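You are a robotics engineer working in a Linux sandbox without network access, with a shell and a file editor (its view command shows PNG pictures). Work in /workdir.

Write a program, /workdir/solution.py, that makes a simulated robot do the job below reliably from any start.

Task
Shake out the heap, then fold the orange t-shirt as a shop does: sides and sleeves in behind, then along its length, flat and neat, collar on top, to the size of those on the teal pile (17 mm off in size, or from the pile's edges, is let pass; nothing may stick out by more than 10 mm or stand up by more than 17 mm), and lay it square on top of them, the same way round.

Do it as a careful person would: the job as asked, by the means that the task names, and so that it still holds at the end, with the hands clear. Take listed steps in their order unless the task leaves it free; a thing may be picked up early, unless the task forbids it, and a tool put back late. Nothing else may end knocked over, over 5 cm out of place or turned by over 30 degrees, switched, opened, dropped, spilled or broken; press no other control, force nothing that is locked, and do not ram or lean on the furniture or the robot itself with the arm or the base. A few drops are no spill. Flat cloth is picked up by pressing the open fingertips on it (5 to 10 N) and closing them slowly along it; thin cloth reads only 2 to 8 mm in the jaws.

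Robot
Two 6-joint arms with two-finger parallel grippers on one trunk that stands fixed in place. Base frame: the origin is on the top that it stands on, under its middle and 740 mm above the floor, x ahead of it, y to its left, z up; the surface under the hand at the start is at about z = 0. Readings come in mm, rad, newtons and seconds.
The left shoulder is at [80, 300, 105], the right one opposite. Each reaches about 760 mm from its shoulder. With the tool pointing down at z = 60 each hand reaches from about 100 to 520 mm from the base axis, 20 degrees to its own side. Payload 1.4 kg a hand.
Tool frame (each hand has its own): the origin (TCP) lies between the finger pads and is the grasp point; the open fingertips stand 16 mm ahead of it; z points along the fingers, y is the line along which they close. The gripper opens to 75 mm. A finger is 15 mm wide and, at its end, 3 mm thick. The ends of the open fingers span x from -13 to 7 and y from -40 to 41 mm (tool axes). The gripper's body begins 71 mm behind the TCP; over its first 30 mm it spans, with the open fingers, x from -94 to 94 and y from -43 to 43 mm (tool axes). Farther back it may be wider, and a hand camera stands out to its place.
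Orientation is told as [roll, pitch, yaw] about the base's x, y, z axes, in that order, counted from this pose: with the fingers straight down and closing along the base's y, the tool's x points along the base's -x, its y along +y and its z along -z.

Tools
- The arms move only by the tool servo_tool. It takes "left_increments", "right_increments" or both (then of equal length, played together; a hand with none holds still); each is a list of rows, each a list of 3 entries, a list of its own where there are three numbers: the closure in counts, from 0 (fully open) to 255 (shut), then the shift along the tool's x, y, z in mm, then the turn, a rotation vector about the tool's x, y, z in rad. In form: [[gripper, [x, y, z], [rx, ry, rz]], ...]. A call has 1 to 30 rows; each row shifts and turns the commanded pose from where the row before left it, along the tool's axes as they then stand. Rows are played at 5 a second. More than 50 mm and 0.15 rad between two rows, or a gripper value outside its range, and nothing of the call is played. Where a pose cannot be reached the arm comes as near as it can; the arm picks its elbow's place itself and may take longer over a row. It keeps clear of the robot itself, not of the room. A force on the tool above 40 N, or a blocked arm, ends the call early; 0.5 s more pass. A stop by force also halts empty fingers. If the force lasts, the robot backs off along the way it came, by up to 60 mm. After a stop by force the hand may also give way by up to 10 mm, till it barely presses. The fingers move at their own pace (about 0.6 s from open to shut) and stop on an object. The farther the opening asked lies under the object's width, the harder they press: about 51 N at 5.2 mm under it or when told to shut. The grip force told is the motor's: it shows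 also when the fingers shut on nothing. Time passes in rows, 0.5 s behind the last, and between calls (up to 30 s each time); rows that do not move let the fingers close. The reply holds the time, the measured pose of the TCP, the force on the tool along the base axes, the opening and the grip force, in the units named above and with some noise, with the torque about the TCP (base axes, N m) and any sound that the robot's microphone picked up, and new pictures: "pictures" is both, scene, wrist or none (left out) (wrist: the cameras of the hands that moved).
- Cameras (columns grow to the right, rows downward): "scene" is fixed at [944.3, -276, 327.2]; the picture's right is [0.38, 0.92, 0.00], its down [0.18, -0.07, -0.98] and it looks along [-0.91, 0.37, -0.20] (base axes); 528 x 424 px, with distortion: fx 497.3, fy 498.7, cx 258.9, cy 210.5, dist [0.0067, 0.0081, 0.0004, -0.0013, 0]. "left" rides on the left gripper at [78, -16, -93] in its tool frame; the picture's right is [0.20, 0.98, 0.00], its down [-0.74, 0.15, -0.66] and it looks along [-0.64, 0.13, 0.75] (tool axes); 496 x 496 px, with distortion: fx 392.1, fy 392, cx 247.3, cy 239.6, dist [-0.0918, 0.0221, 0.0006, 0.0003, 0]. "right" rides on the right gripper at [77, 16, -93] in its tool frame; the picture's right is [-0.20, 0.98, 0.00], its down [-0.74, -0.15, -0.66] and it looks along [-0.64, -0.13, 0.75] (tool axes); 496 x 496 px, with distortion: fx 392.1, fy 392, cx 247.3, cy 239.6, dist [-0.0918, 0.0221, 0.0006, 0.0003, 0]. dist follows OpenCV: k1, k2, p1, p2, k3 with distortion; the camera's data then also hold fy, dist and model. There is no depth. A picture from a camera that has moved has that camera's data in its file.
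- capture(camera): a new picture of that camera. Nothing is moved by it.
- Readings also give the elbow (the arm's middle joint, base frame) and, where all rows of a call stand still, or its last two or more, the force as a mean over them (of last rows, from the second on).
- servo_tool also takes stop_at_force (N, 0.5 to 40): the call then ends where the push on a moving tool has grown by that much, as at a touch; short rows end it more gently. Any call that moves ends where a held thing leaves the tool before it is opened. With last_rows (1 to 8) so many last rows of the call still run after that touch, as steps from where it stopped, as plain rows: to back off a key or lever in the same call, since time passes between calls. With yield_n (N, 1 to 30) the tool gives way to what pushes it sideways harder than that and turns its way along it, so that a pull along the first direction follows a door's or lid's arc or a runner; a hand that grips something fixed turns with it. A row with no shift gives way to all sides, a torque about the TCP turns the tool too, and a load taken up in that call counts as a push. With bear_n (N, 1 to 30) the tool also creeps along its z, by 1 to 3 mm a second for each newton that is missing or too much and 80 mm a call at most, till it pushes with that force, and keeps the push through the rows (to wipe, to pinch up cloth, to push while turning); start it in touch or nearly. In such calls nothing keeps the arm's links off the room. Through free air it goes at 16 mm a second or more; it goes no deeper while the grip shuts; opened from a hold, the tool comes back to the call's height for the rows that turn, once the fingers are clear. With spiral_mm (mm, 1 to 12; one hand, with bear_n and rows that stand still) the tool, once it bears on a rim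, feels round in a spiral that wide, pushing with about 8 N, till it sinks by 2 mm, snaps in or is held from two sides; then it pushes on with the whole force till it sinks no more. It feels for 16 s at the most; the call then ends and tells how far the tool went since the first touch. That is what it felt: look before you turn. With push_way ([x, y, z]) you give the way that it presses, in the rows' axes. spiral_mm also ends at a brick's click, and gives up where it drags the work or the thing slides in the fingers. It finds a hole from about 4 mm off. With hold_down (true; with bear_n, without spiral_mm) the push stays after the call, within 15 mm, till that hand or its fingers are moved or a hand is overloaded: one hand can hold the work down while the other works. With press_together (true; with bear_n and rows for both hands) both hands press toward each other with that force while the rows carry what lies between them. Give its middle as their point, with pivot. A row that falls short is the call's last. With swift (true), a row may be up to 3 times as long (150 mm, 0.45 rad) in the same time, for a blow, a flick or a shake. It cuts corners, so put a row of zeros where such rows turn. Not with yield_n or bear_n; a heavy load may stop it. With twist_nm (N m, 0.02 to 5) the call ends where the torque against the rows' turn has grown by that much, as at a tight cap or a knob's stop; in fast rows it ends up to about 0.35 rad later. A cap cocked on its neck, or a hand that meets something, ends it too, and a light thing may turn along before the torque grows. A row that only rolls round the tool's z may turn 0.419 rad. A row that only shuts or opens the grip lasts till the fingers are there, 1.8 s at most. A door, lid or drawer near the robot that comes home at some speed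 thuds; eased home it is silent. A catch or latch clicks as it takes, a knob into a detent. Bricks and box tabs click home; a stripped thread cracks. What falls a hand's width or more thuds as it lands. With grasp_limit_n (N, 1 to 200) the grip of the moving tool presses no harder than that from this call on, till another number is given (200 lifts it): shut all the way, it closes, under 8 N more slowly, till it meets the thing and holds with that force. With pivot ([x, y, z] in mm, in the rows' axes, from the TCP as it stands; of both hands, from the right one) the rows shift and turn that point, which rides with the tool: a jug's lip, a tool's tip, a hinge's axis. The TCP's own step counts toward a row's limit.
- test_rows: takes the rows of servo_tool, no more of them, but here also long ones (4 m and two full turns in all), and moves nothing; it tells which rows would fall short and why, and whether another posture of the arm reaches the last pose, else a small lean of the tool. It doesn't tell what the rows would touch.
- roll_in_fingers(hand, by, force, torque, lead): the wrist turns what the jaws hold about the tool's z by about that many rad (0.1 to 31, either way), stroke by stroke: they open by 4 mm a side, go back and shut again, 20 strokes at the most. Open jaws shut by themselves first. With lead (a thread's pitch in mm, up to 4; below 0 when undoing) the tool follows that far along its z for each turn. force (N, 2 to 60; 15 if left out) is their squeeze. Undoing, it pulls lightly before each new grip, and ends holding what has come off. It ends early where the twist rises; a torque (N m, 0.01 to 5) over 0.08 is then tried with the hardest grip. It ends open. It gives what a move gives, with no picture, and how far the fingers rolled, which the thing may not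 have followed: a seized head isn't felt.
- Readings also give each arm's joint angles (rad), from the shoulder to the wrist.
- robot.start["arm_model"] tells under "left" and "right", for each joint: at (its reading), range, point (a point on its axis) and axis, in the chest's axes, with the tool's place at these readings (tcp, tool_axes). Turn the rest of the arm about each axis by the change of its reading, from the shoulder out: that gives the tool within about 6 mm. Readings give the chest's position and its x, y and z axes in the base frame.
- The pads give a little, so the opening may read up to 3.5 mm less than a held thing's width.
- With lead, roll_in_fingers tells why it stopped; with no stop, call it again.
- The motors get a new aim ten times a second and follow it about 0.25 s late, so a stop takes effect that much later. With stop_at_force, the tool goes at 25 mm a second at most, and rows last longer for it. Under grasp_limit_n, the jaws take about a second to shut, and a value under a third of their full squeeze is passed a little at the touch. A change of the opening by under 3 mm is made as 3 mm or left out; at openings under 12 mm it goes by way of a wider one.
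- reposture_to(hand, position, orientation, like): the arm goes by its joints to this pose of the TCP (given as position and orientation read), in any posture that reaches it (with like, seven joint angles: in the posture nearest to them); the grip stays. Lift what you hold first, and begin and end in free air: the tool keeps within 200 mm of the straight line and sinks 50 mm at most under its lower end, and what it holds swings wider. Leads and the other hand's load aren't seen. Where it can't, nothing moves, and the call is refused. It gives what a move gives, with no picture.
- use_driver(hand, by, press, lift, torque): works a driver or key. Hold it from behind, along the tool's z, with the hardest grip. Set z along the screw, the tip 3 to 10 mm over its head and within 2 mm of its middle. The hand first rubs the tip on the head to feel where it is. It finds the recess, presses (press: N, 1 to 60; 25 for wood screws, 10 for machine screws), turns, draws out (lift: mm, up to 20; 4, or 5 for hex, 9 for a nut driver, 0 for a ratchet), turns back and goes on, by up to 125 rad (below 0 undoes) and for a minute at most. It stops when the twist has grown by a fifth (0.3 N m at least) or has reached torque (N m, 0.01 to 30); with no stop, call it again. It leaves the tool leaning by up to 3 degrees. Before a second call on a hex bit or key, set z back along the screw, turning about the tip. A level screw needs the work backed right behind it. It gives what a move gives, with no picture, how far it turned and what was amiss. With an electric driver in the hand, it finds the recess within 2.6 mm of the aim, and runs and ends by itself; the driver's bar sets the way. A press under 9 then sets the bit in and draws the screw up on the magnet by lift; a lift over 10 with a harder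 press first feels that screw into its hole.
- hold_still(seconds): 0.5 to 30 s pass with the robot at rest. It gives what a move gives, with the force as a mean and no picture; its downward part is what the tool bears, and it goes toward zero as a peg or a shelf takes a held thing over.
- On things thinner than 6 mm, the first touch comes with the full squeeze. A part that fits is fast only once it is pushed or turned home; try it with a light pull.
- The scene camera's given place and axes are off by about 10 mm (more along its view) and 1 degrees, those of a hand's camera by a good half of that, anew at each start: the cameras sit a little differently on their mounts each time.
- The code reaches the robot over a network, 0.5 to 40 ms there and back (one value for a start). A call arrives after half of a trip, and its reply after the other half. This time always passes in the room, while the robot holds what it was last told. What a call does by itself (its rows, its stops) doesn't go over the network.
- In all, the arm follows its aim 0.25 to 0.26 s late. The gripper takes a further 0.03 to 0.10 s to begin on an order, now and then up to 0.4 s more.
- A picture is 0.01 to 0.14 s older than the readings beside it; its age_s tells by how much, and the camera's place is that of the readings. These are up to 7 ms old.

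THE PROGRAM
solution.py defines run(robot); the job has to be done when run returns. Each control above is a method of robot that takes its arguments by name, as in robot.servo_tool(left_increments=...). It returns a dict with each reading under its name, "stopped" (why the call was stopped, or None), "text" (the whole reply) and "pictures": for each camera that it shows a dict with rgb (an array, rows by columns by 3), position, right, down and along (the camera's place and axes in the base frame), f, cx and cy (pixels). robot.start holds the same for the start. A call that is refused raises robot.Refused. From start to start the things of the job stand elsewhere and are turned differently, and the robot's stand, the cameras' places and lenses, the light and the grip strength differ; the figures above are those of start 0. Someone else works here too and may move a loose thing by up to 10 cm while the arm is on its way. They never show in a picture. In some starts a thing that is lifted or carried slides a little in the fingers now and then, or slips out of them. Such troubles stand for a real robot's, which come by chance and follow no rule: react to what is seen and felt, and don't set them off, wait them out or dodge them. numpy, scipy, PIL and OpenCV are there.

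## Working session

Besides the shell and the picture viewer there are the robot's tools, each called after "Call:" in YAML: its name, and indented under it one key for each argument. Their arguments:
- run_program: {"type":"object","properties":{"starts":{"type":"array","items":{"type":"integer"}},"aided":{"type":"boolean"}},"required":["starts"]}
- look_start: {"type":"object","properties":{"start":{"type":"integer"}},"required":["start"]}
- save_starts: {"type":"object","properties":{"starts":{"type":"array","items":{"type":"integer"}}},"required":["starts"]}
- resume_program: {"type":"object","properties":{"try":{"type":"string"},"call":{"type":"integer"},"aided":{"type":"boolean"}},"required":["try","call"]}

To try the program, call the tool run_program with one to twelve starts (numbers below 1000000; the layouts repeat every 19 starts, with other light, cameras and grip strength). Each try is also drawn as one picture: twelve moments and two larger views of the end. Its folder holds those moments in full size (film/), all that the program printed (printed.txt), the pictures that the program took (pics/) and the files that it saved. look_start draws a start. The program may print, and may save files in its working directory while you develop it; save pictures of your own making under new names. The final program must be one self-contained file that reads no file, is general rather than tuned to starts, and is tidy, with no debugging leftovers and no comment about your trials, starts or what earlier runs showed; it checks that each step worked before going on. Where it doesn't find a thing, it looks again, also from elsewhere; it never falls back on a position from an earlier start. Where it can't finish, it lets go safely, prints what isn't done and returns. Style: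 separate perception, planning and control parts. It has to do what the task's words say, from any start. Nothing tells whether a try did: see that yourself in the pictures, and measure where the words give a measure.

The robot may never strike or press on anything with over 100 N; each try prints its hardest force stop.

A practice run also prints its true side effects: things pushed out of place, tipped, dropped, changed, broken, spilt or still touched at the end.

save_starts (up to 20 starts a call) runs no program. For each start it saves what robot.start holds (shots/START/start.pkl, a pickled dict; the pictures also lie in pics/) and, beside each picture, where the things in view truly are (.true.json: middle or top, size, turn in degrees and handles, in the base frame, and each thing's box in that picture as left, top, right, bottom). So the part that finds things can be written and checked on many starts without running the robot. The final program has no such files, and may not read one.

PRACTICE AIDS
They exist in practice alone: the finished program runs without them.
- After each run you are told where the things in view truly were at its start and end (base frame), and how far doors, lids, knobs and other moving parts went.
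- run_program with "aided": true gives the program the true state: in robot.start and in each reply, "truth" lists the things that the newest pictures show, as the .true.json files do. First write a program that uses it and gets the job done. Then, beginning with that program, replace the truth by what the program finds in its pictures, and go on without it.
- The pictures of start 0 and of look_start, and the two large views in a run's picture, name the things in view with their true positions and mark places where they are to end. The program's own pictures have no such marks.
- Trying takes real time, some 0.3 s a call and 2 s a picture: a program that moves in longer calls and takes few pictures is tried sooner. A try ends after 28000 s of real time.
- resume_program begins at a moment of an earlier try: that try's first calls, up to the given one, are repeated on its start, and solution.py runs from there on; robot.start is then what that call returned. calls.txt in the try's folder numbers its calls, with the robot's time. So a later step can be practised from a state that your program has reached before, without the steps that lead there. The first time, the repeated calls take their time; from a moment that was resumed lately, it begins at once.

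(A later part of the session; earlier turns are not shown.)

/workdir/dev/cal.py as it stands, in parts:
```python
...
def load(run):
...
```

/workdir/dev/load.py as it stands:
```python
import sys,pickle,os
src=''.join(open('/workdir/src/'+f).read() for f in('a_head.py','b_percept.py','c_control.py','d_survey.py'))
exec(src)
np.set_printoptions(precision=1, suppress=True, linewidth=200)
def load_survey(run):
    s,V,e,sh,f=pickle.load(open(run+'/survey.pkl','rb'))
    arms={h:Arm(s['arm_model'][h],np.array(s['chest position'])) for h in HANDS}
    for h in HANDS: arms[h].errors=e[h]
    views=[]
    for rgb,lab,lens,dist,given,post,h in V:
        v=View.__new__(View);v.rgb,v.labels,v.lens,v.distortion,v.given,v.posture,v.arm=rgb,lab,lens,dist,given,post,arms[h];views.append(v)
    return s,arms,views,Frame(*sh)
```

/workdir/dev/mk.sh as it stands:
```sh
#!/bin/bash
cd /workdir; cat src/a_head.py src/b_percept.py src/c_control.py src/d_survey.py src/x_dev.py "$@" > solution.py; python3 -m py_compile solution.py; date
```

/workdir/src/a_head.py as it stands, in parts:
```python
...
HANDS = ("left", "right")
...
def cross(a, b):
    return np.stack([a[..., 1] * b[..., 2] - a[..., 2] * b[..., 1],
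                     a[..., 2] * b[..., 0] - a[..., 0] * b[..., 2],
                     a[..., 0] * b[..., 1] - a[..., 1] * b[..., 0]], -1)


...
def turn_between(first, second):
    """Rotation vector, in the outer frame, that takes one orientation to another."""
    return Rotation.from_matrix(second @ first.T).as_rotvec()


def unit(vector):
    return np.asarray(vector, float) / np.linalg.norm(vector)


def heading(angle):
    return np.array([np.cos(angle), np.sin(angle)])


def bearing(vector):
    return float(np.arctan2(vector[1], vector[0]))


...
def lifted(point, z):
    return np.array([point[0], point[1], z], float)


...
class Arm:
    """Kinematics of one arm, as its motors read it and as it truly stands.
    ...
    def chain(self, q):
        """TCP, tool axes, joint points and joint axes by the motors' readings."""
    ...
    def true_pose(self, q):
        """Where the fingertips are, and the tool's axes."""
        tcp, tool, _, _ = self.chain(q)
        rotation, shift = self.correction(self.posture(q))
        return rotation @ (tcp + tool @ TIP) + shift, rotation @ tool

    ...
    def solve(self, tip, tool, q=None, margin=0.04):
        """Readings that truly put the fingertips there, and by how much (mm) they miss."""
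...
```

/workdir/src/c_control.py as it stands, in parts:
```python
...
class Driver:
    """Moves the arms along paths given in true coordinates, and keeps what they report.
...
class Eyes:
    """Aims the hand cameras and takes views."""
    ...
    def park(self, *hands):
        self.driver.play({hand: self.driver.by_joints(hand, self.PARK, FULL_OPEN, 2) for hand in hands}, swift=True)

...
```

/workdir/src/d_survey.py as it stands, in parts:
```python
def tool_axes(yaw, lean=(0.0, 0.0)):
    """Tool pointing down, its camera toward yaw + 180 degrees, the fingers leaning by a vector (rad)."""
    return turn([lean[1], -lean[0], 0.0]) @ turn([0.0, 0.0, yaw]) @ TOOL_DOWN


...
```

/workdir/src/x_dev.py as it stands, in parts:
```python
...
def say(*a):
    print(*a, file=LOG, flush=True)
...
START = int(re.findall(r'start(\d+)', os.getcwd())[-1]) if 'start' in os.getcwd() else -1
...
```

View /workdir/tmp.png

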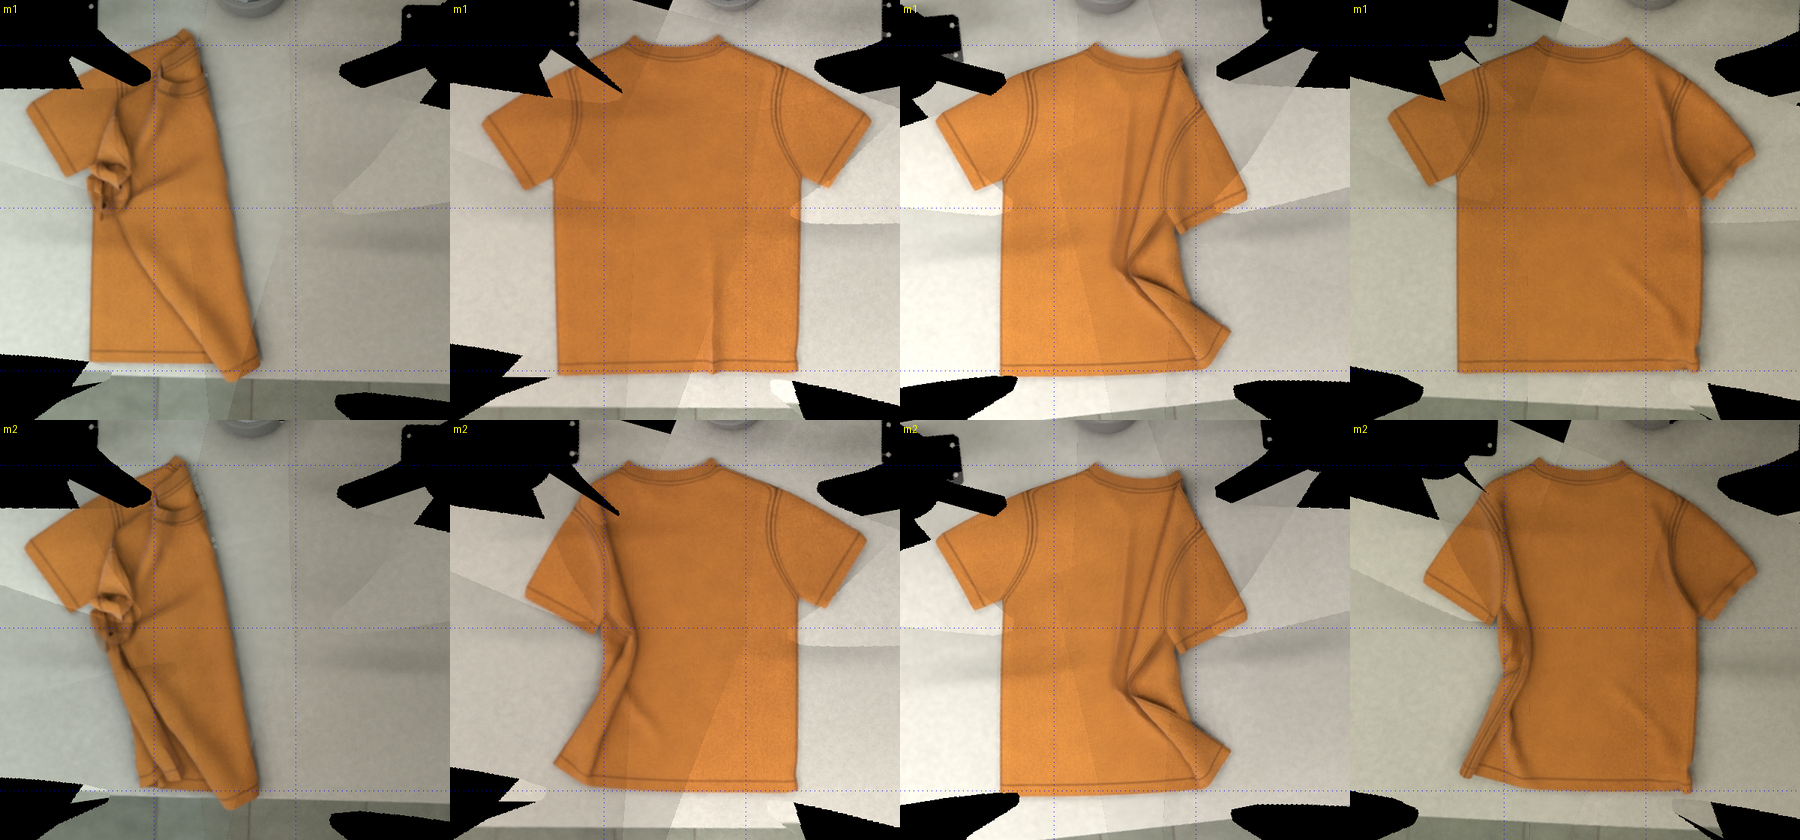

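```bash
cd /workdir; cat > dev/layouts.py <<'E'
import json,glob,numpy as np
L={}
for s in range(19):
    th={}
    for f in glob.glob(f'/workdir/shots/{s}/pics/*.true.json'):
        t=json.load(open(f)); t=t['things'] if isinstance(t,dict) else t
        for x in t: th[(x['name'],round(x['centre'][2]/10))]=x
    sh=[x for k,x in th.items() if 'orange' in k[0]]; pl=sorted([x for k,x in th.items() if 'teal' in k[0]],key=lambda x:-x['centre'][2])
    L[s]=(sh[0] if sh else None,pl[0] if pl else None)
if __name__=='__main__':
  for s,(sh,p) in L.items():
    o=np.array(sh['own_corners'])[:,:2]; n=np.array(sh['neck'][:2]); d=(o[0]+o[1])/2-n; a=np.degrees(np.arctan2(d[1],d[0]))
    out=f'{s:2d} neck {n} ang {a:5.0f}'
    if p:
        c=np.array(p['centre'][:2]); y=np.radians(p['yaw']-90); e=np.array([np.cos(y),np.sin(y)]); w=np.array([-e[1],e[0]])
        for F in ([60,300],[60,-300]):
            out+=f" | pile {c} {p['yaw']-90:4.0f}" if F[1]>0 else ' | R'
            out+=' collar %3.0f fold %3.0f left %3.0f right %3.0f'%tuple(np.linalg.norm(q-F) for q in (c-114*e,c+114*e,c+94*w,c-94*w))
    print(out)
E
python3 dev/layouts.py; python3 - <<'E'
import pickle,numpy as np
s=pickle.load(open('/workdir/shots/0/start.pkl','rb'))
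np.set_printoptions(precision=3,suppress=True)
for k,v in s['arm_model']['left'].items(): print(k,np.array(v))
E
```

```text
 0 neck [88. 53.] ang   -12 | pile [335. 462.]  -14 collar 251 fold 408 left 391 right 262 | R collar 807 fold 830 left 904 right 717
 1 neck [ 99. -95.] ang     3 | pile [360. 358.]  -18 collar 213 fold 409 left 361 right 273 | R collar 719 fold 745 left 817 right 630
 2 neck [ 85. -32.] ang     2 | pile [337. 416.]  -14 collar 220 fold 398 left 364 right 255 | R collar 762 fold 790 left 861 right 675
 3 neck [ 256. -502.] ang    45 | pile [250.  57.]   42 collar 336 fold 321 left 215 right 402 | R collar 300 fold 513 left 445 right 383
 4 neck [ 88. -35.] ang     1 | pile [257. 483.]  -19 collar 238 fold 338 left 355 right 191 | R collar 825 fold 806 left 901 right 714
 5 neck [74.  0.] ang     2 | pile [352. 366.]    2 collar 189 fold 412 left 330 right 297 | R collar 686 fold 783 left 813 right 644
 6 neck [ 94. -74.] ang     0 | pile [396. 424.]   -1 collar 255 fold 466 left 402 right 336 | R collar 759 fold 851 left 885 right 713
 7 neck [73. 37.] ang    -5 | pile [357. 452.]  -11 collar 254 fold 429 left 399 right 285 | R collar 796 fold 837 left 901 right 716
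 8 neck [98. 29.] ang    -9 | pile [388. 449.]  -24 collar 297 fold 444 left 435 right 297 | R collar 826 fold 825 left 912 right 724
 9 neck [75. 24.] ang    -4 | pile [272. 439.]   35 collar 140 fold 367 left 268 right 273 | R collar 684 fold 860 left 831 right 713
10 neck [  95. -104.] ang     9 | pile [302. 387.]  -27 collar 197 fold 345 left 332 right 199 | R collar 752 fold 722 left 822 right 635
11 neck [ 98. -86.] ang    -0 | pile [375. 354.]   20 collar 208 fold 432 left 317 right 349 | R collar 649 fold 811 left 794 right 664
12 neck [92. 14.] ang    -6 | pile [400. 511.]  -17 collar 336 fold 483 left 475 right 335 | R collar 875 fold 898 left 973 right 786
13 neck [102. -46.] ang    -5 | pile [292. 377.]  -12 collar 157 fold 348 left 303 right 213 | R collar 711 fold 738 left 809 right 622
14 neck [ 131. -165.] ang     3 | pile [386. 287.]    8 collar 215 fold 439 left 323 right 355 | R collar 610 fold 746 left 749 right 599
15 neck [ 83. -57.] ang     4 | pile [339. 419.]   32 collar 192 fold 416 left 303 right 331 | R collar 683 fold 865 left 831 right 719
16 neck [ 354. -511.] ang    58 | pile [219.  76.]   60 collar 338 fold 250 left 193 right 362 | R collar 295 fold 522 left 430 right 407
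17 neck [79. -3.] ang     1 | pile [344. 417.]  -18 collar 232 fold 401 left 375 right 256 | R collar 772 fold 787 left 865 right 677
18 neck [ 343. -491.] ang    55 | pile [215.  96.]   41 collar 287 fold 273 left 163 right 350 | R collar 329 fold 529 left 476 right 391
at [0.007 0.442 0.    1.326 1.394 1.565 0.008]
range [[-2.583  3.019]
 [-1.536  2.059]
 [ 0.     0.   ]
 [ 0.035  3.054]
 [-1.536  1.536]
 [ 0.035  3.107]
 [-2.059  2.059]]
point [[ 60.  300.  -40.9]
 [ 80.  299.8   0. ]
 [ 80.  299.8   0. ]
 [192.9 299.  238.7]
 [444.9 297.2 249.6]
 [482.9 297.  174.8]
 [442.6 297.  140.3]]
axis [[ 0.     0.    -1.   ]
 [ 0.007  1.     0.   ]
 [ 0.     0.     0.   ]
 [ 0.007  1.     0.   ]
 [ 0.007  1.     0.   ]
 [ 1.    -0.007 -0.02 ]
 [ 0.02   0.006  1.   ]]
slides [False False False False False False False]
tcp [396.  296.2  10.2]
tool_axes [[-1.    -0.001  0.02 ]
 [-0.001  1.    -0.006]
 [-0.02  -0.006 -1.   ]]
```

View /workdir/runs/007_start1/film.png

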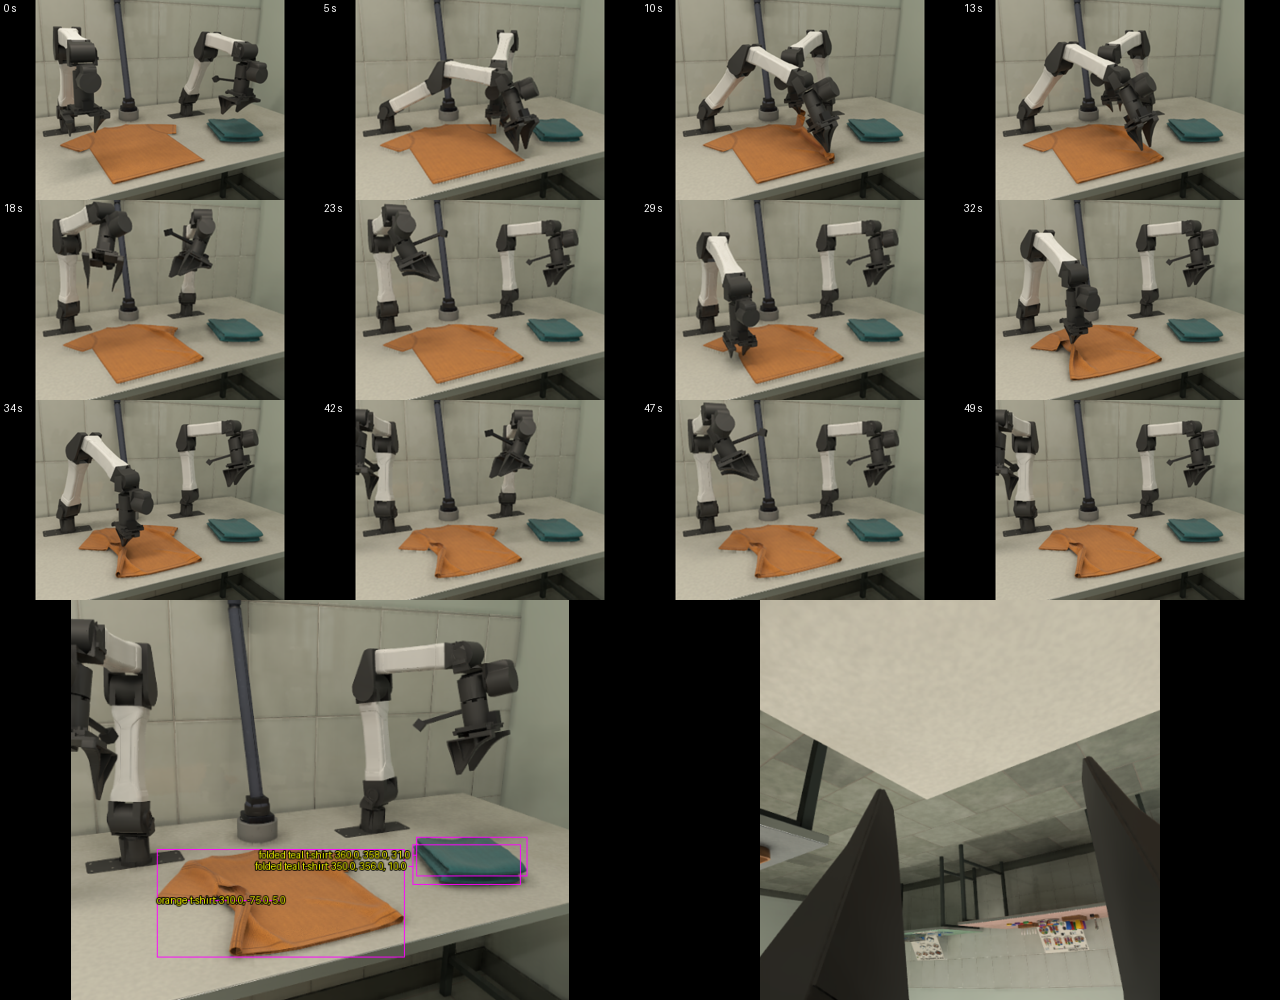

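```bash
cd /workdir; cat > dev/e5.py <<'E'
def run(robot):
    d=Driver(robot); eyes=Eyes(d); eyes.park(*HANDS)
    rng=np.random.default_rng(START)
    data=[]
    def rows(h,qs):
        p0,r0=d.told[h]; out=[]
        for q in qs:
            p1,r1=d.arms[h].chain(q)[:2]
            out.append([0,(r0.T@(p1-p0)).tolist(),(r0.T@turn_between(r0,r1)).tolist()]); p0,r0=p1,r1
        return out
    n=0
    while n<110:
        Q={}
        c=np.array([rng.uniform(170,480),rng.uniform(-150,150)]); a=rng.uniform(0,np.pi); e=heading(a)
        solo=n%5==4
        ok=True
        for h,sg in (('left',1),('right',-1)):
            arm=d.arms[h]; end=c+sg*e*rng.uniform(30,90)
            if solo: end=arm.foot+heading(rng.uniform(-1.6,0.8)*sg)*90 if rng.random()<0.6 else np.array([60,sg*40.])
            start=end+sg*e*130 if not solo else end+(unit(end-arm.foot) if np.linalg.norm(end-arm.foot)<100 else np.array([1.,0.3*sg]))*170
            out=unit(end-arm.foot); z=rng.choice([5,5,50,110])
            T=tool_axes(bearing(out)+rng.uniform(-1.8,1.8),out*rng.uniform(0,0.7)+np.array([-out[1],out[0]])*rng.uniform(-0.6,0.6))
            q=None; qs=[]
            for s in np.linspace(0,1,22):
                q,m=arm.solve(lifted(start+s*(end-start),z),T,q,margin=0.06); qs.append(q); ok&=m<1
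                if not ok: break
            Q[h]=list(np.linspace(d.aim[h],qs[0],9)[1:])+qs if ok else None
            if solo and (h=='left')==(n%2==0): Q[h]=[d.aim[h]]*30; ok=True if h=='left' else Q['left'] is not None
        if not ok or any(v is None for v in Q.values()): continue
        n+=1
        try: r=robot.test_rows(**{h+'_increments':rows(h,Q[h]) for h in HANDS})
        except robot.Refused as ex: r={'text':'REFUSED '+str(ex)}
        data.append((Q,{k:v for k,v in r.items() if k!='pictures'})); say(n,solo,r['text'])
    pickle.dump((robot.start,data),open('guard.pkl','wb'))
E
dev/mk.sh dev/e5.py
```

```text
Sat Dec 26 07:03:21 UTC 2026
```

Call:
run_program:
  starts: [1]
  aided: true

```text
start 1: the program ran to its end; ended at 13 s after 111 calls; force stops 0; side effects: none; picture: runs/008_start1/film.png
truly, at the start (base frame, mm): orange t-shirt middle [302.0, -85.0, 2.0], its own corners (two of the hem, then the upper outer ends) [[525.0, 92.0, 2.0], [541.0, -241.0, 2.0], [199.0, -343.0, 3.0], [175.0, 161.0, 3.0]], the middle of its top edge [99.0, -95.0, 2.0], 100% lying open; folded teal t-shirt middle [360.0, 358.0, 31.0], turned 72.0 degrees; folded teal t-shirt middle [350.0, 356.0, 10.0], turned 69.0 degrees
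truly, at the end (base frame, mm): orange t-shirt middle [302.0, -85.0, 2.0], its own corners (two of the hem, then the upper outer ends) [[525.0, 92.0, 2.0], [541.0, -241.0, 2.0], [199.0, -343.0, 3.0], [175.0, 161.0, 3.0]], the middle of its top edge [99.0, -95.0, 2.0], 100% lying open; folded teal t-shirt middle [360.0, 358.0, 31.0], turned 72.0 degrees; folded teal t-shirt middle [350.0, 356.0, 10.0], turned 69.0 degrees
```

```bash
cd /workdir; head -c 5000 runs/008_start1/log.txt; python3 -c "
import pickle
s,d=pickle.load(open('runs/008_start1/guard.pkl','rb')); print(d[0][1].keys())"
```

```text
  [0] park       t=1.2 real=1 l aim[281.4 406.9 192.9] off[ 1.7  0.6 -2.8] z[ 24  12 -96] F[ 1.5 -0.6  0.6] w=75.1 
  [0] park       t=1.2 real=1 r aim[ 281.4 -406.8  192.9] off[ 4.5 -2.9  0.9] z[ 25 -13 -96] F[ 1.8 -0.3  1.4] w=75.1 
1 False every row is in reach
2 False every row is in reach
3 False every row is in reach
4 False right hand would fall short: row 8, 9, 10, 11, 12, 13, 14, 15, 16, 17, 18, 19, 20, 21, 22, 23, 24, 25, 26, 27, 28, 29, 30 (row 8: the arm would meet the robot's body; short by 15.0 mm and 0.087 rad; another posture of the arm reaches the last pose)
5 True right hand would fall short: row 22, 23, 24, 25, 26, 27, 28, 29, 30 (row 22: the arm would meet the robot's body; short by 4.0 mm and 0.0 rad; no clear posture reaches the last pose from here)
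6 False every row is in reach
7 False every row is in reach
8 False left hand would fall short: row 6, 7, 8, 9, 10, 11, 12, 13, 14, 15, 16, 17, 18, 19, 20, 21, 22, 23, 24, 25, 26, 27, 28, 29, 30 (row 6: the arm would meet the robot's body; short by 39.0 mm and 0.209 rad; another posture of the arm reaches the last pose)
9 False right hand would fall short: row 6, 7, 8, 9, 10, 11, 12, 13, 14, 15, 16, 17, 18 (row 6: the arm would meet the robot's body; short by 13.0 mm and 0.07 rad; another posture of the arm reaches the last pose)
10 True left hand would fall short: row 25, 26, 27, 28, 29, 30 (row 25: the arm would meet the robot's body; short by 10.0 mm and 0.0 rad; no clear posture reaches the last pose from here)
11 False every row is in reach
12 False every row is in reach
13 False every row is in reach
14 False every row is in reach
15 True right hand would fall short: row 28, 29, 30 (row 28: the arm would meet the robot's body; short by 6.0 mm and 0.0 rad; no clear posture reaches the last pose from here)
16 False every row is in reach
17 False every row is in reach
18 False every row is in reach
19 False every row is in reach
20 True left hand would fall short: row 24, 25, 26, 27, 28, 29, 30 (row 24: the arm would meet the robot's body; short by 8.0 mm and 0.0 rad; no clear posture reaches the last pose from here)
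21 False left hand would fall short: row 7, 8, 9, 10, 11, 12, 13, 14, 15, 16, 17, 18, 19, 20, 21, 22, 23, 24, 25, 26, 27, 28, 29, 30 (row 7: the arm would meet the robot's body; short by 32.0 mm and 0.087 rad; another posture of the arm reaches the last pose)
22 False left hand would fall short: row 26 (row 26: the arm would meet the other arm; short by 6.0 mm and 0.0 rad; another posture of the arm reaches the last pose)
23 False right hand would fall short: row 7, 8, 10, 11 (row 7: the arm would meet the robot's body; short by 5.0 mm and 0.017 rad; another posture of the arm reaches the last pose)
24 False every row is in reach
25 True right hand would fall short: row 27, 28, 29, 30 (row 27: the arm would meet the robot's body; short by 8.0 mm and 0.0 rad; no clear posture reaches the last pose from here)
26 False right hand would fall short: row 8, 9, 10, 11, 12, 13, 14, 15, 16, 17, 18, 19, 20, 21, 22, 23, 24 (row 8: the arm would meet the robot's body; short by 48.0 mm and 0.332 rad; another posture of the arm reaches the last pose)
27 False left hand would fall short: row 24 (row 24: the arm would meet the other arm; short by 5.0 mm and 0.0 rad; another posture of the arm reaches the last pose)
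28 False every row is in reach
29 False every row is in reach
30 True left hand would fall short: row 27, 28, 29, 30 (row 27: the arm would meet the robot's body; short by 11.0 mm and 0.0 rad; no clear posture reaches the last pose from here; it does with the tool turned by [-0.244, -0.07, -0.017] rad about the base axes)
31 False every row is in reach
32 False every row is in reach
33 False every row is in reach
34 False every row is in reach
35 True right hand would fall short: row 14, 15, 16, 17, 18, 19, 20, 21, 22, 23, 24, 25, 26, 27, 28, 29, 30 (row 14: the arm would meet the robot's body; short by 3.0 mm and 0.0 rad; no clear posture reaches the last pose from here)
36 False every row is in reach
37 False every row is in reach
38 False every row is in reach
39 False left hand would fall short: row 7, 8, 9, 10, 11, 12, 13, 14, 15, 16, 17, 18, 19, 20, 21, 22, 23, 24, 25, 26, 27, 28, 29, 30 (row 7: the arm would meet the robot's body; short by 12.0 mm and 0.052 rad; another posture of the arm reaches the last pose)
40 True left hand would fall short: row 19, 20, 21, 22, 23, 24, 25, 26, 27, 28, 29, 30 (row 19: the arm would meet the robot's body; short by 8.0 mm and 0.0 rad; no clear posture reaches the last pose from here)
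41 False every row is in reach
42 False left hand would fall short: row 6, 7, 8, 9, 10, 11, 12, 13, 14, 15, 16, 17, 18, 19, 20, 21, 22, 23, 24, 25, 26, 27, 28, 29, 30 (row 6: the arm would meet the robot's body; short by 27.0 mm and 0.419 rad; no clear posture reaches the last pose from here; it does with the tool turned by [-0.192, -0.14, -0.122] rad about the base axes)
43 False every row is in reach
44 Fadict_keys(['stopped', 'text', 'every row is in reach', 'truth'])
```

```bash
cd /workdir; grep -n FAIL runs/007_*/log.txt | cut -c1-420; cat > dev/g1.py <<'E'
exec(open('/workdir/dev/load.py').read())
import re
s,data=pickle.load(open('runs/008_start1/guard.pkl','rb'))
arms={h:Arm(s['arm_model'][h],np.array(s['chest position'])) for h in HANDS}
for n,(Q,r) in enumerate(data[:60]):
    t=r['text']
    L,R=[arms[h].true_pose(Q[h][-1]) for h in HANDS]
    o=f"{n+1} end dist {np.linalg.norm(L[0]-R[0]):.0f} "
    for m in re.finditer(r'(left|right) hand would fall short: [^(]*\(row (\d+): ([^;]*)',t):
        h,k=m[1],int(m[2])-1; p,T=arms[h].true_pose(Q[h][k]); o+=f" {h} row{k+1} {m[3][-14:]} tip{p} r={np.linalg.norm(p[:2]-arms[h].foot):.0f} q{np.round(Q[h][k],2).tolist()}"
    print(o)
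E
python3 dev/g1.py
```

```text
runs/007_start1/log.txt:16:  [6] side       t=10.0 real=52 l aim[218.3  60.9  83.4] off[0. 0. 0.] z[ -1  17 -99] F[-1.4  1.6 -0.2] w=2.0 FAIL None ['left hand out of reach, approached as far as the arm can: row 6 (row 6: the arm would meet the other arm; short by 23.0 mm and 0.035 rad)']
runs/007_start1/log.txt:17:  [6] side       t=10.0 real=52 r aim[506.6  23.5  45.3] off[-0.2 10.3 -8.4] z[ 55  19 -81] F[1.8 2.2 0.1] w=1.7 FAIL None ['left hand out of reach, approached as far as the arm can: row 6 (row 6: the arm would meet the other arm; short by 23.0 mm and 0.035 rad)']
runs/007_start1/log.txt:19:  [7] side       t=10.7 real=61 l aim[223.8  50.7  85.4] off[0. 0. 0.] z[  0  16 -99] F[-1.2  1.7 -0.7] w=2.0 FAIL None ['left hand out of reach, approached as far as the arm can: row 1 (row 1: the arm would meet the other arm; short by 34.0 mm and 0.052 rad)']
runs/007_start1/log.txt:20:  [7] side       t=10.7 real=61 r aim[509.  -22.5  16. ] off[-1.7 52.2 22.5] z[ 55  19 -81] F[ 1.   1.2 -0.4] w=1.7 FAIL None ['left hand out of reach, approached as far as the arm can: row 1 (row 1: the arm would meet the other arm; short by 34.0 mm and 0.052 rad)']
runs/007_start1/log.txt:24:  [9] side       t=12.7 real=71 l aim[222.2  45.4  97.7] off[0. 0. 0.] z[ -1  16 -99] F[-1.5  2.8 -0.1] w=29.9 FAIL None ['left hand out of reach, approached as far as the arm can: row 1 (row 1: the arm would meet the other arm; short by 5.0 mm and 0.0 rad)']
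runs/007_start1/log.txt:25:  [9] side       t=12.7 real=71 r aim[511.1 -62.4  76. ] off[ -2.5  86.7 -21.8] z[ 55  19 -81] F[ 1.3  0.6 -1.2] w=29.6 FAIL None ['left hand out of reach, approached as far as the arm can: row 1 (row 1: the arm would meet the other arm; short by 5.0 mm and 0.0 rad)']
runs/007_start1/log.txt:26:  [10] park       t=14.3 real=72 l aim[283.3 405.4 197.8] off[ 4.8 -4.  -1.5] z[ 25  11 -96] F[0.8 0.6 1.4] w=74.8 FAIL None ['right hand out of reach, approached as far as the arm can: row 5 (row 5: joint 4 at its end (1 is at the shoulder); short by 31.0 mm and 0.052 rad)']
runs/007_start1/log.txt:27:  [10] park       t=14.3 real=72 r aim[ 371.7 -229.1  247. ] off[0. 0. 0.] z[ 47 -28 -83] F[ 0.9  0.6 -0.3] w=75.1 FAIL None ['right hand out of reach, approached as far as the arm can: row 5 (row 5: joint 4 at its end (1 is at the shoulder); short by 31.0 mm and 0.052 rad)']
runs/007_start12/log.txt:27:  [19] pinch      t=29.8 real=91 r aim[ 200.9 -224.2   15.3] off[0. 0. 0.] z[   1    1 -100] F[-0.2  0.5  1.5] w=40.0 FAIL None ["right hand out of reach, approached as far as the arm can: row 1 (row 1: the arm would meet the robot's body; short by 11.0 mm and 0.0 rad)"]
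runs/007_start12/log.txt:29:  [20] pinch      t=31.1 real=93 r aim[ 200.4 -224.6   15. ] off[0. 0. 0.] z[   1    1 -100] F[-0.2  0.1  0.8] w=33.0 FAIL None ["right hand out of reach, approached as far as the arm can: row 1 (row 1: the arm would meet the robot's body; short by 17.0 mm and 0.017 rad)"]
1 end dist 150 
2 end dist 169 
3 end dist 123 
4 end dist 123  right row8 e robot's body tip[ 155.5 -200.1   50. ] r=138 q[0.4, -0.51, 2.44, 1.12, 1.11, -0.73]
5 end dist 682  right row22 e robot's body tip[ 150.9 -174.8    5. ] r=155 q[0.05, -0.58, 2.8, 0.82, 1.05, 0.91]
6 end dist 169 
7 end dist 89 
8 end dist 103  left row6 e robot's body tip[192.2 237.6  65.8] r=146 q[0.42, -0.79, 2.48, 1.03, 1.49, -0.29]
9 end dist 130  right row6 e robot's body tip[ 187.9 -139.7   58.7] r=205 q[0.97, -0.68, 2.52, 0.74, 1.56, -0.37]
10 end dist 699  left row25 e robot's body tip[178.6 245.9  50. ] r=130 q[1.32, -0.53, 2.56, 1.14, 2.06, -0.42]
11 end dist 132 
12 end dist 121 
13 end dist 202 
14 end dist 135 
15 end dist 744  right row28 e robot's body tip[ 165.3 -312.9   50. ] r=106 q[0.4, -0.45, 2.43, 1.36, 2.09, 1.38]
16 end dist 138 
17 end dist 123 
18 end dist 114 
19 end dist 189 
20 end dist 726  left row24 e robot's body tip[198.  288.4  50. ] r=139 q[1.25, -0.58, 2.68, 1.14, 2.23, -0.48]
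21 end dist 133  left row7 e robot's body tip[121.8 353.   20.7] r=81 q[-0.66, -0.19, 2.44, 1.19, 1.48, -0.46]
22 end dist 87  left row26  the other arm tip[281.7  78.3   5. ] r=314 q[0.8, 0.08, 2.15, 0.55, 1.6, 0.01]
23 end dist 154  right row7 e robot's body tip[ 244.9 -334.2   28.8] r=188 q[0.01, -0.43, 2.47, 0.8, 1.7, -0.29]
24 end dist 110 
25 end dist 742  right row27 e robot's body tip[ 173.6 -311.4   50. ] r=114 q[0.2, -0.89, 2.56, 1.19, 1.95, 0.94]
26 end dist 152  right row8 e robot's body tip[120.9 -82.2   5. ] r=226 q[1.75, 0.24, 2.15, 0.97, 2.01, -0.54]
27 end dist 156  left row24  the other arm tip[274.3  -8.8  50. ] r=376 q[0.82, 0.19, 1.87, 0.69, 1.41, 0.63]
28 end dist 99 
29 end dist 170 
30 end dist 519  left row27 e robot's body tip[84.3 47.3 50. ] r=254 q[1.88, -0.46, 2.57, 0.53, 1.93, -1.09]
31 end dist 107 
32 end dist 148 
33 end dist 128 
34 end dist 164 
35 end dist 702  right row14 e robot's body tip[ 249.1 -188.6    5. ] r=220 q[0.96, -0.39, 2.66, 0.44, 2.1, 0.02]
36 end dist 167 
37 end dist 126 
38 end dist 159 
39 end dist 166  left row7 e robot's body tip[106.3  78.8  63.5] r=226 q[1.78, -0.16, 2.23, 0.94, 2.08, -0.03]
40 end dist 785  left row19 e robot's body tip[217.8 384.4   5. ] r=179 q[0.06, -0.4, 2.64, 0.67, 2.19, 0.34]
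41 end dist 166 
42 end dist 142  left row6 e robot's body tip[127.9 205.4  63.3] r=117 q[1.83, -0.26, 2.42, 1.29, 2.1, 0.05]
43 end dist 142 
44 end dist 105  right row6 e robot's body tip[ 169.6 -278.7   57.5] r=112 q[-0.37, -0.78, 2.51, 1.32, 1.01, -1.36]
45 end dist 680  right row24 e robot's body tip[ 133.3 -182.5    5. ] r=139 q[1.38, -0.56, 2.63, 0.99, 2.07, 1.37]
46 end dist 167 
47 end dist 108  left row8 e robot's body tip[184.6 175.7   5. ] r=176 q[0.89, -0.59, 2.66, 0.67, 1.74, 0.25]
48 end dist 173  right row7 e robot's body tip[ 66.7 -83.8  23.7] r=216 q[1.81, 0.11, 2.11, 1.03, 1.84, -0.22]
49 end dist 101 
50 end dist 672  left row29 e robot's body tip[119.7 222.2  50. ] r=98 q[0.69, -0.85, 2.54, 1.19, 1.53, 0.35]
51 end dist 76 
52 end dist 145 
53 end dist 132  right row6 e robot's body tip[ 222.8 -222.2   95. ] r=181 q[0.18, -0.76, 2.41, 0.96, 1.24, -0.28]
54 end dist 164 
55 end dist 691  right row22 e robot's body tip[ 174.9 -196.4    5. ] r=155 q[1.38, -0.33, 2.61, 0.84, 1.97, -0.61]
56 end dist 159  right row26  the other arm tip[433.2 -33.8   5. ] r=459 q[0.79, 0.54, 1.61, 0.56, 1.91, -0.49]
57 end dist 137  left row8 e robot's body tip[128.   -0.4   5. ] r=308 q[1.54, -0.0, 2.29, 0.54, 2.12, 1.21]
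58 end dist 175 
59 end dist 132 
60 end dist 788  left row30 e robot's body tip[125.6 361.6 110. ] r=90 q[-0.38, -0.82, 2.29, 1.44, 1.64, -0.48]
```

```bash
cd /workdir; cat > dev/e5.py <<'E'
def run(robot):
    d=Driver(robot); eyes=Eyes(d); eyes.park(*HANDS)
    rng=np.random.default_rng(START)
    data=[]
    def rows(h,qs):
        p0,r0=d.told[h]; out=[]
        for q in qs:
            p1,r1=d.arms[h].chain(q)[:2]
            out.append([0,(r0.T@(p1-p0)).tolist(),(r0.T@turn_between(r0,r1)).tolist()]); p0,r0=p1,r1
        return out
    n=0
    while n<330:
        Q={}
        solo=n%3==2; ok=True
        if not solo:
            c=np.array([rng.uniform(200,460),rng.uniform(-150,150)]); kind=n%3
            near=rng.choice(HANDS)
        for h,sg in (('left',1),('right',-1)):
            arm=d.arms[h]
            if solo:
                if (h=='left')==(n%2==0): Q[h]=[d.aim[h]]*30; continue
                if rng.random()<0.65: o=heading(rng.uniform(-1.4,0.8)*sg); end=arm.foot+o*110; start=end+o*170
                else: end=np.array([rng.uniform(20,90),sg*rng.uniform(-60,80)]); start=end+[170,sg*20]
            elif kind==0:
                e=heading(np.pi/2+0.7*np.sin(n)); end=c+sg*e*15; start=end+sg*e*130
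            else:
                end=np.array([rng.uniform(160,280),-sg*rng.uniform(0,170)]) if h==near else np.array([rng.uniform(380,540),-sg*rng.uniform(-40,140)])
                start=end+[30,sg*200] if h==near else end+[0,sg*60]
            out=unit(end-arm.foot); z=rng.choice([5,5,50,110])
            T=tool_axes(bearing(out)+rng.uniform(-1.9,1.9),out*rng.uniform(-0.1,0.7)+np.array([-out[1],out[0]])*rng.uniform(-0.5,0.5))
            q=None; qs=[]
            for s in np.linspace(0,1,23):
                q,m=arm.solve(lifted(start+s*(end-start),z),T,q,margin=0.06); qs.append(q); ok&=m<1
                if not ok: break
            if not ok: break
            Q[h]=list(np.linspace(d.aim[h],qs[0],8)[1:])+qs
        if not ok: continue
        n+=1
        try: r=robot.test_rows(**{h+'_increments':rows(h,Q[h]) for h in HANDS})
        except robot.Refused as ex: r={'text':'REFUSED '+str(ex)}
        data.append((Q,{'text':r['text']})); say(n,solo,r['text'])
    pickle.dump((robot.start,data),open('guard.pkl','wb'))
E
dev/mk.sh dev/e5.py
```

```text
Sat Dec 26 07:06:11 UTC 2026
```

Call:
run_program:
  starts: [2,5]
  aided: true

```text
start 2: the program ran to its end; ended at 31 s after 331 calls; force stops 0; side effects: none; picture: runs/009_start2/film.png
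truly, at the start (base frame, mm): orange t-shirt middle [288.0, -26.0, 2.0], its own corners (two of the hem, then the upper outer ends) [[514.0, 147.0, 2.0], [524.0, -186.0, 2.0], [181.0, -282.0, 3.0], [166.0, 223.0, 3.0]], the middle of its top edge [85.0, -32.0, 2.0], 100% lying open; folded teal t-shirt middle [337.0, 416.0, 31.0], turned 76.0 degrees; folded teal t-shirt middle [328.0, 416.0, 10.0], turned 73.0 degrees
truly, at the end (base frame, mm): orange t-shirt middle [288.0, -26.0, 2.0], its own corners (two of the hem, then the upper outer ends) [[514.0, 147.0, 2.0], [524.0, -186.0, 2.0], [181.0, -282.0, 3.0], [166.0, 223.0, 3.0]], the middle of its top edge [85.0, -32.0, 2.0], 100% lying open; folded teal t-shirt middle [337.0, 416.0, 31.0], turned 76.0 degrees; folded teal t-shirt middle [328.0, 416.0, 10.0], turned 73.0 degrees

start 5: the program ran to its end; ended at 31 s after 331 calls; force stops 0; side effects: none; picture: runs/009_start5/film.png
truly, at the start (base frame, mm): orange t-shirt middle [277.0, 8.0, 2.0], its own corners (two of the hem, then the upper outer ends) [[502.0, 183.0, 2.0], [514.0, -150.0, 2.0], [171.0, -249.0, 3.0], [153.0, 256.0, 3.0]], the middle of its top edge [74.0, 0.0, 2.0], 100% lying open; folded teal t-shirt middle [352.0, 366.0, 31.0], turned 92.0 degrees; folded teal t-shirt middle [342.0, 361.0, 10.0], turned 90.0 degrees
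truly, at the end (base frame, mm): orange t-shirt middle [277.0, 8.0, 2.0], its own corners (two of the hem, then the upper outer ends) [[502.0, 183.0, 2.0], [514.0, -150.0, 2.0], [171.0, -249.0, 3.0], [153.0, 256.0, 3.0]], the middle of its top edge [74.0, 0.0, 2.0], 100% lying open; folded teal t-shirt middle [352.0, 366.0, 31.0], turned 92.0 degrees; folded teal t-shirt middle [342.0, 361.0, 10.0], turned 90.0 degrees
```

```bash
cd /workdir; cat > dev/g2.py <<'E'
exec(open('/workdir/dev/load.py').read())
import re
from scipy.optimize import minimize
S=[]
for run in ('008_start1','009_start2','009_start5'):
    s,data=pickle.load(open(f'runs/{run}/guard.pkl','rb'))
    arms={h:Arm(s['arm_model'][h],np.array(s['chest position'])) for h in HANDS}
    for Q,r in data:
        f=[(int(m[2])-1,m[1],m[3]) for m in re.finditer(r'(left|right) hand would fall short: [^(]*\(row (\d+): ([^;]*)',r['text'])]
        if 'REFUSED' in r['text']: continue
        k,h,why=min(f) if f else (30,None,'')
        if k<30 and 'meet' not in why: continue
        for j in sorted(set([k-1,k-2,k-4,k-8,k-14])):
            if 0<=j<30: S.append(([arms[x].chain(Q[x][j]) for x in HANDS],0,None))
        if k<30: S.append(([arms[x].chain(Q[x][k]) for x in HANDS],1 if 'other' in why else 2,HANDS.index(h)))
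print(len(S),np.bincount([x[1] for x in S]))
names='col sh u1 u2 u3 el f1 f2 f3 j4 j5 j6 b0 b1 b2 fin tip stalk cam'.split()
def balls(ch,side):
    tcp,T,P,A=ch
    fo=unit(cross(P[3]-P[2],A[2])); fo=fo*np.sign(fo[2]+1e-9)
    t=lambda *v: tcp+T@np.array(v,float)
    return np.array([lifted(P[0],35),P[1],*np.linspace(P[1],P[2],5)[1:],*[P[2]+(P[3]-P[2])*s+fo*55*(1-s) for s in (.25,.5,.75)],P[3],P[4],t(-44,0,-140),t(-44,0,-90),t(-44,30,-85),t(-44,-30,-85),t(-20,0,-35),t(0,0,5),t(30,0,-110),t(78,-16*side,-93)])
B=np.array([[balls(c,1-2*i) for i,c in enumerate(x[0])] for x in S]); lab=np.array([x[1] for x in S]); hh=np.array([x[2] or 0 for x in S])
D=np.linalg.norm(B[:,0,:,None]-B[:,1,None],axis=3)
Ds=np.linalg.norm(B[:,:,11:,None]-B[:,:,None,:5],axis=4)
Dp=np.linalg.norm(B[:,:,2:,:2],axis=3)
r0=np.array([50,50,40,40,40,50,40,40,40,45,45,45,45,35,35,30,15,15,25,40,0.])
def cl(r):
    a=(D-r[:19,None]-r[None,:19]).reshape(len(D),-1)
    b=np.concatenate([(Ds-r[11:19,None]-r[None,:5]-r[20]).reshape(len(D),2,-1),Dp-r[2:19]-r[19]],2)
    return a.min(1),b.min(2)
def loss(r):
    a,b=cl(r); sp=lambda x:np.log1p(np.logaddexp(0,x/4))
    return sp(-a[lab==0]).sum()+sp(-b[lab==0]).sum()+2*sp(a[lab==1]).sum()+2*sp(b[lab==2,hh[lab==2]]).sum()+(((r-r0)/20)**2).sum()
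r=minimize(loss,r0,method='Powell').x
print(dict(zip(names+['pole','self'],r.round().tolist())))
a,b=cl(r); pc=[0,1,5,25,50,75,95,99,100]
print('ok arm',np.percentile(a[lab==0],pc),'\nbad arm',np.percentile(a[lab==1],pc),'\nok body',np.percentile(b[lab==0].min(1),pc),'\nbad body',np.percentile(b[lab==2,hh[lab==2]],pc))
from collections import Counter
A=(D-r[:19,None]-r[None,:19])
print(Counter(tuple(sorted(names[i] for i in np.unravel_index(x.argmin(),x.shape))) for x in A[lab==1]).most_common(12))
for i in np.nonzero(lab==2)[0]:
    if b[i,hh[i]]>25:
        ch=S[i][0][hh[i]]; print(b[i,hh[i]].round(),hh[i],ch[0],'cam',B[i,hh[i],-1],'body',B[i,hh[i],12],'el',B[i,hh[i],5])
E
python3 dev/g2.py
```

```text
4088 [3734  138  216]
{'col': 73.0, 'sh': 47.0, 'u1': 36.0, 'u2': 5.0, 'u3': 30.0, 'el': 32.0, 'f1': 19.0, 'f2': 15.0, 'f3': -8.0, 'j4': 4.0, 'j5': 11.0, 'j6': -3.0, 'b0': -4.0, 'b1': 8.0, 'b2': 5.0, 'fin': -1.0, 'tip': 5.0, 'stalk': -20.0, 'cam': -15.0, 'pole': 52.0, 'self': 35.0}
ok arm [-24.    1.4  18.5  77.8 144.1 302.2 453.7 453.7 453.7] 
bad arm [ 21.7  23.4  35.5  54.2  72.3  85.8  97.9 103.2 107.5] 
ok body [-33.2 -10.1   3.8  41.5  95.3 134.2 182.2 202.7 216. ] 
bad body [-50.9 -47.1 -25.8 -11.3  -2.2   6.3  21.7  31.1  34. ]
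[(('b1', 'j5'), 16), (('j5', 'j5'), 15), (('el', 'j5'), 10), (('b2', 'j5'), 9), (('j5', 'u3'), 9), (('b1', 'b2'), 7), (('b1', 'b1'), 7), (('j4', 'j5'), 7), (('cam', 'j5'), 6), (('b1', 'tip'), 6), (('tip', 'tip'), 5), (('b2', 'b2'), 4)]
27.0 0 [ 49.3 120.   23.5] cam [-56.2 134.   84. ] body [ 61.  135.7 121.7] el [ 76.9 405.3 336.6]
34.0 1 [91.  12.4 25.1] cam [ 48.7 -71.7 103.4] body [110.2  33.4 121.2] el [  71.8 -227.7  363.5]
32.0 1 [ 64.3 -65.   21.6] cam [  55.3 -141.7  116.6] body [128.5 -44.9  95.9] el [  78.5 -257.   367.5]
27.0 1 [100.4  -5.6  24.9] cam [ 72.8 -87.6 111.5] body [109.2  29.8 118.2] el [  73.2 -214.8  360.4]
28.0 0 [125.2  60.1  24.3] cam [129.4 150.1 107.2] body [102.9  30.3 117.3] el [ 63.1 277.9 368.9]
31.0 0 [87.9 21.9 22.8] cam [ 99.2 136.5  64.4] body [114.9  27.3 119.1] el [ 58.4 304.5 367.8]
30.0 0 [104.4 164.4  22.5] cam [ 50.5 161.4 132.3] body [167.6 178.9  98.8] el [ 19.  335.9 358.3]
31.0 0 [224.6 205.3  21.5] cam [104.6 184.2  34.3] body [193.8 204.  116.8] el [-37.1 417.8 304.8]
```

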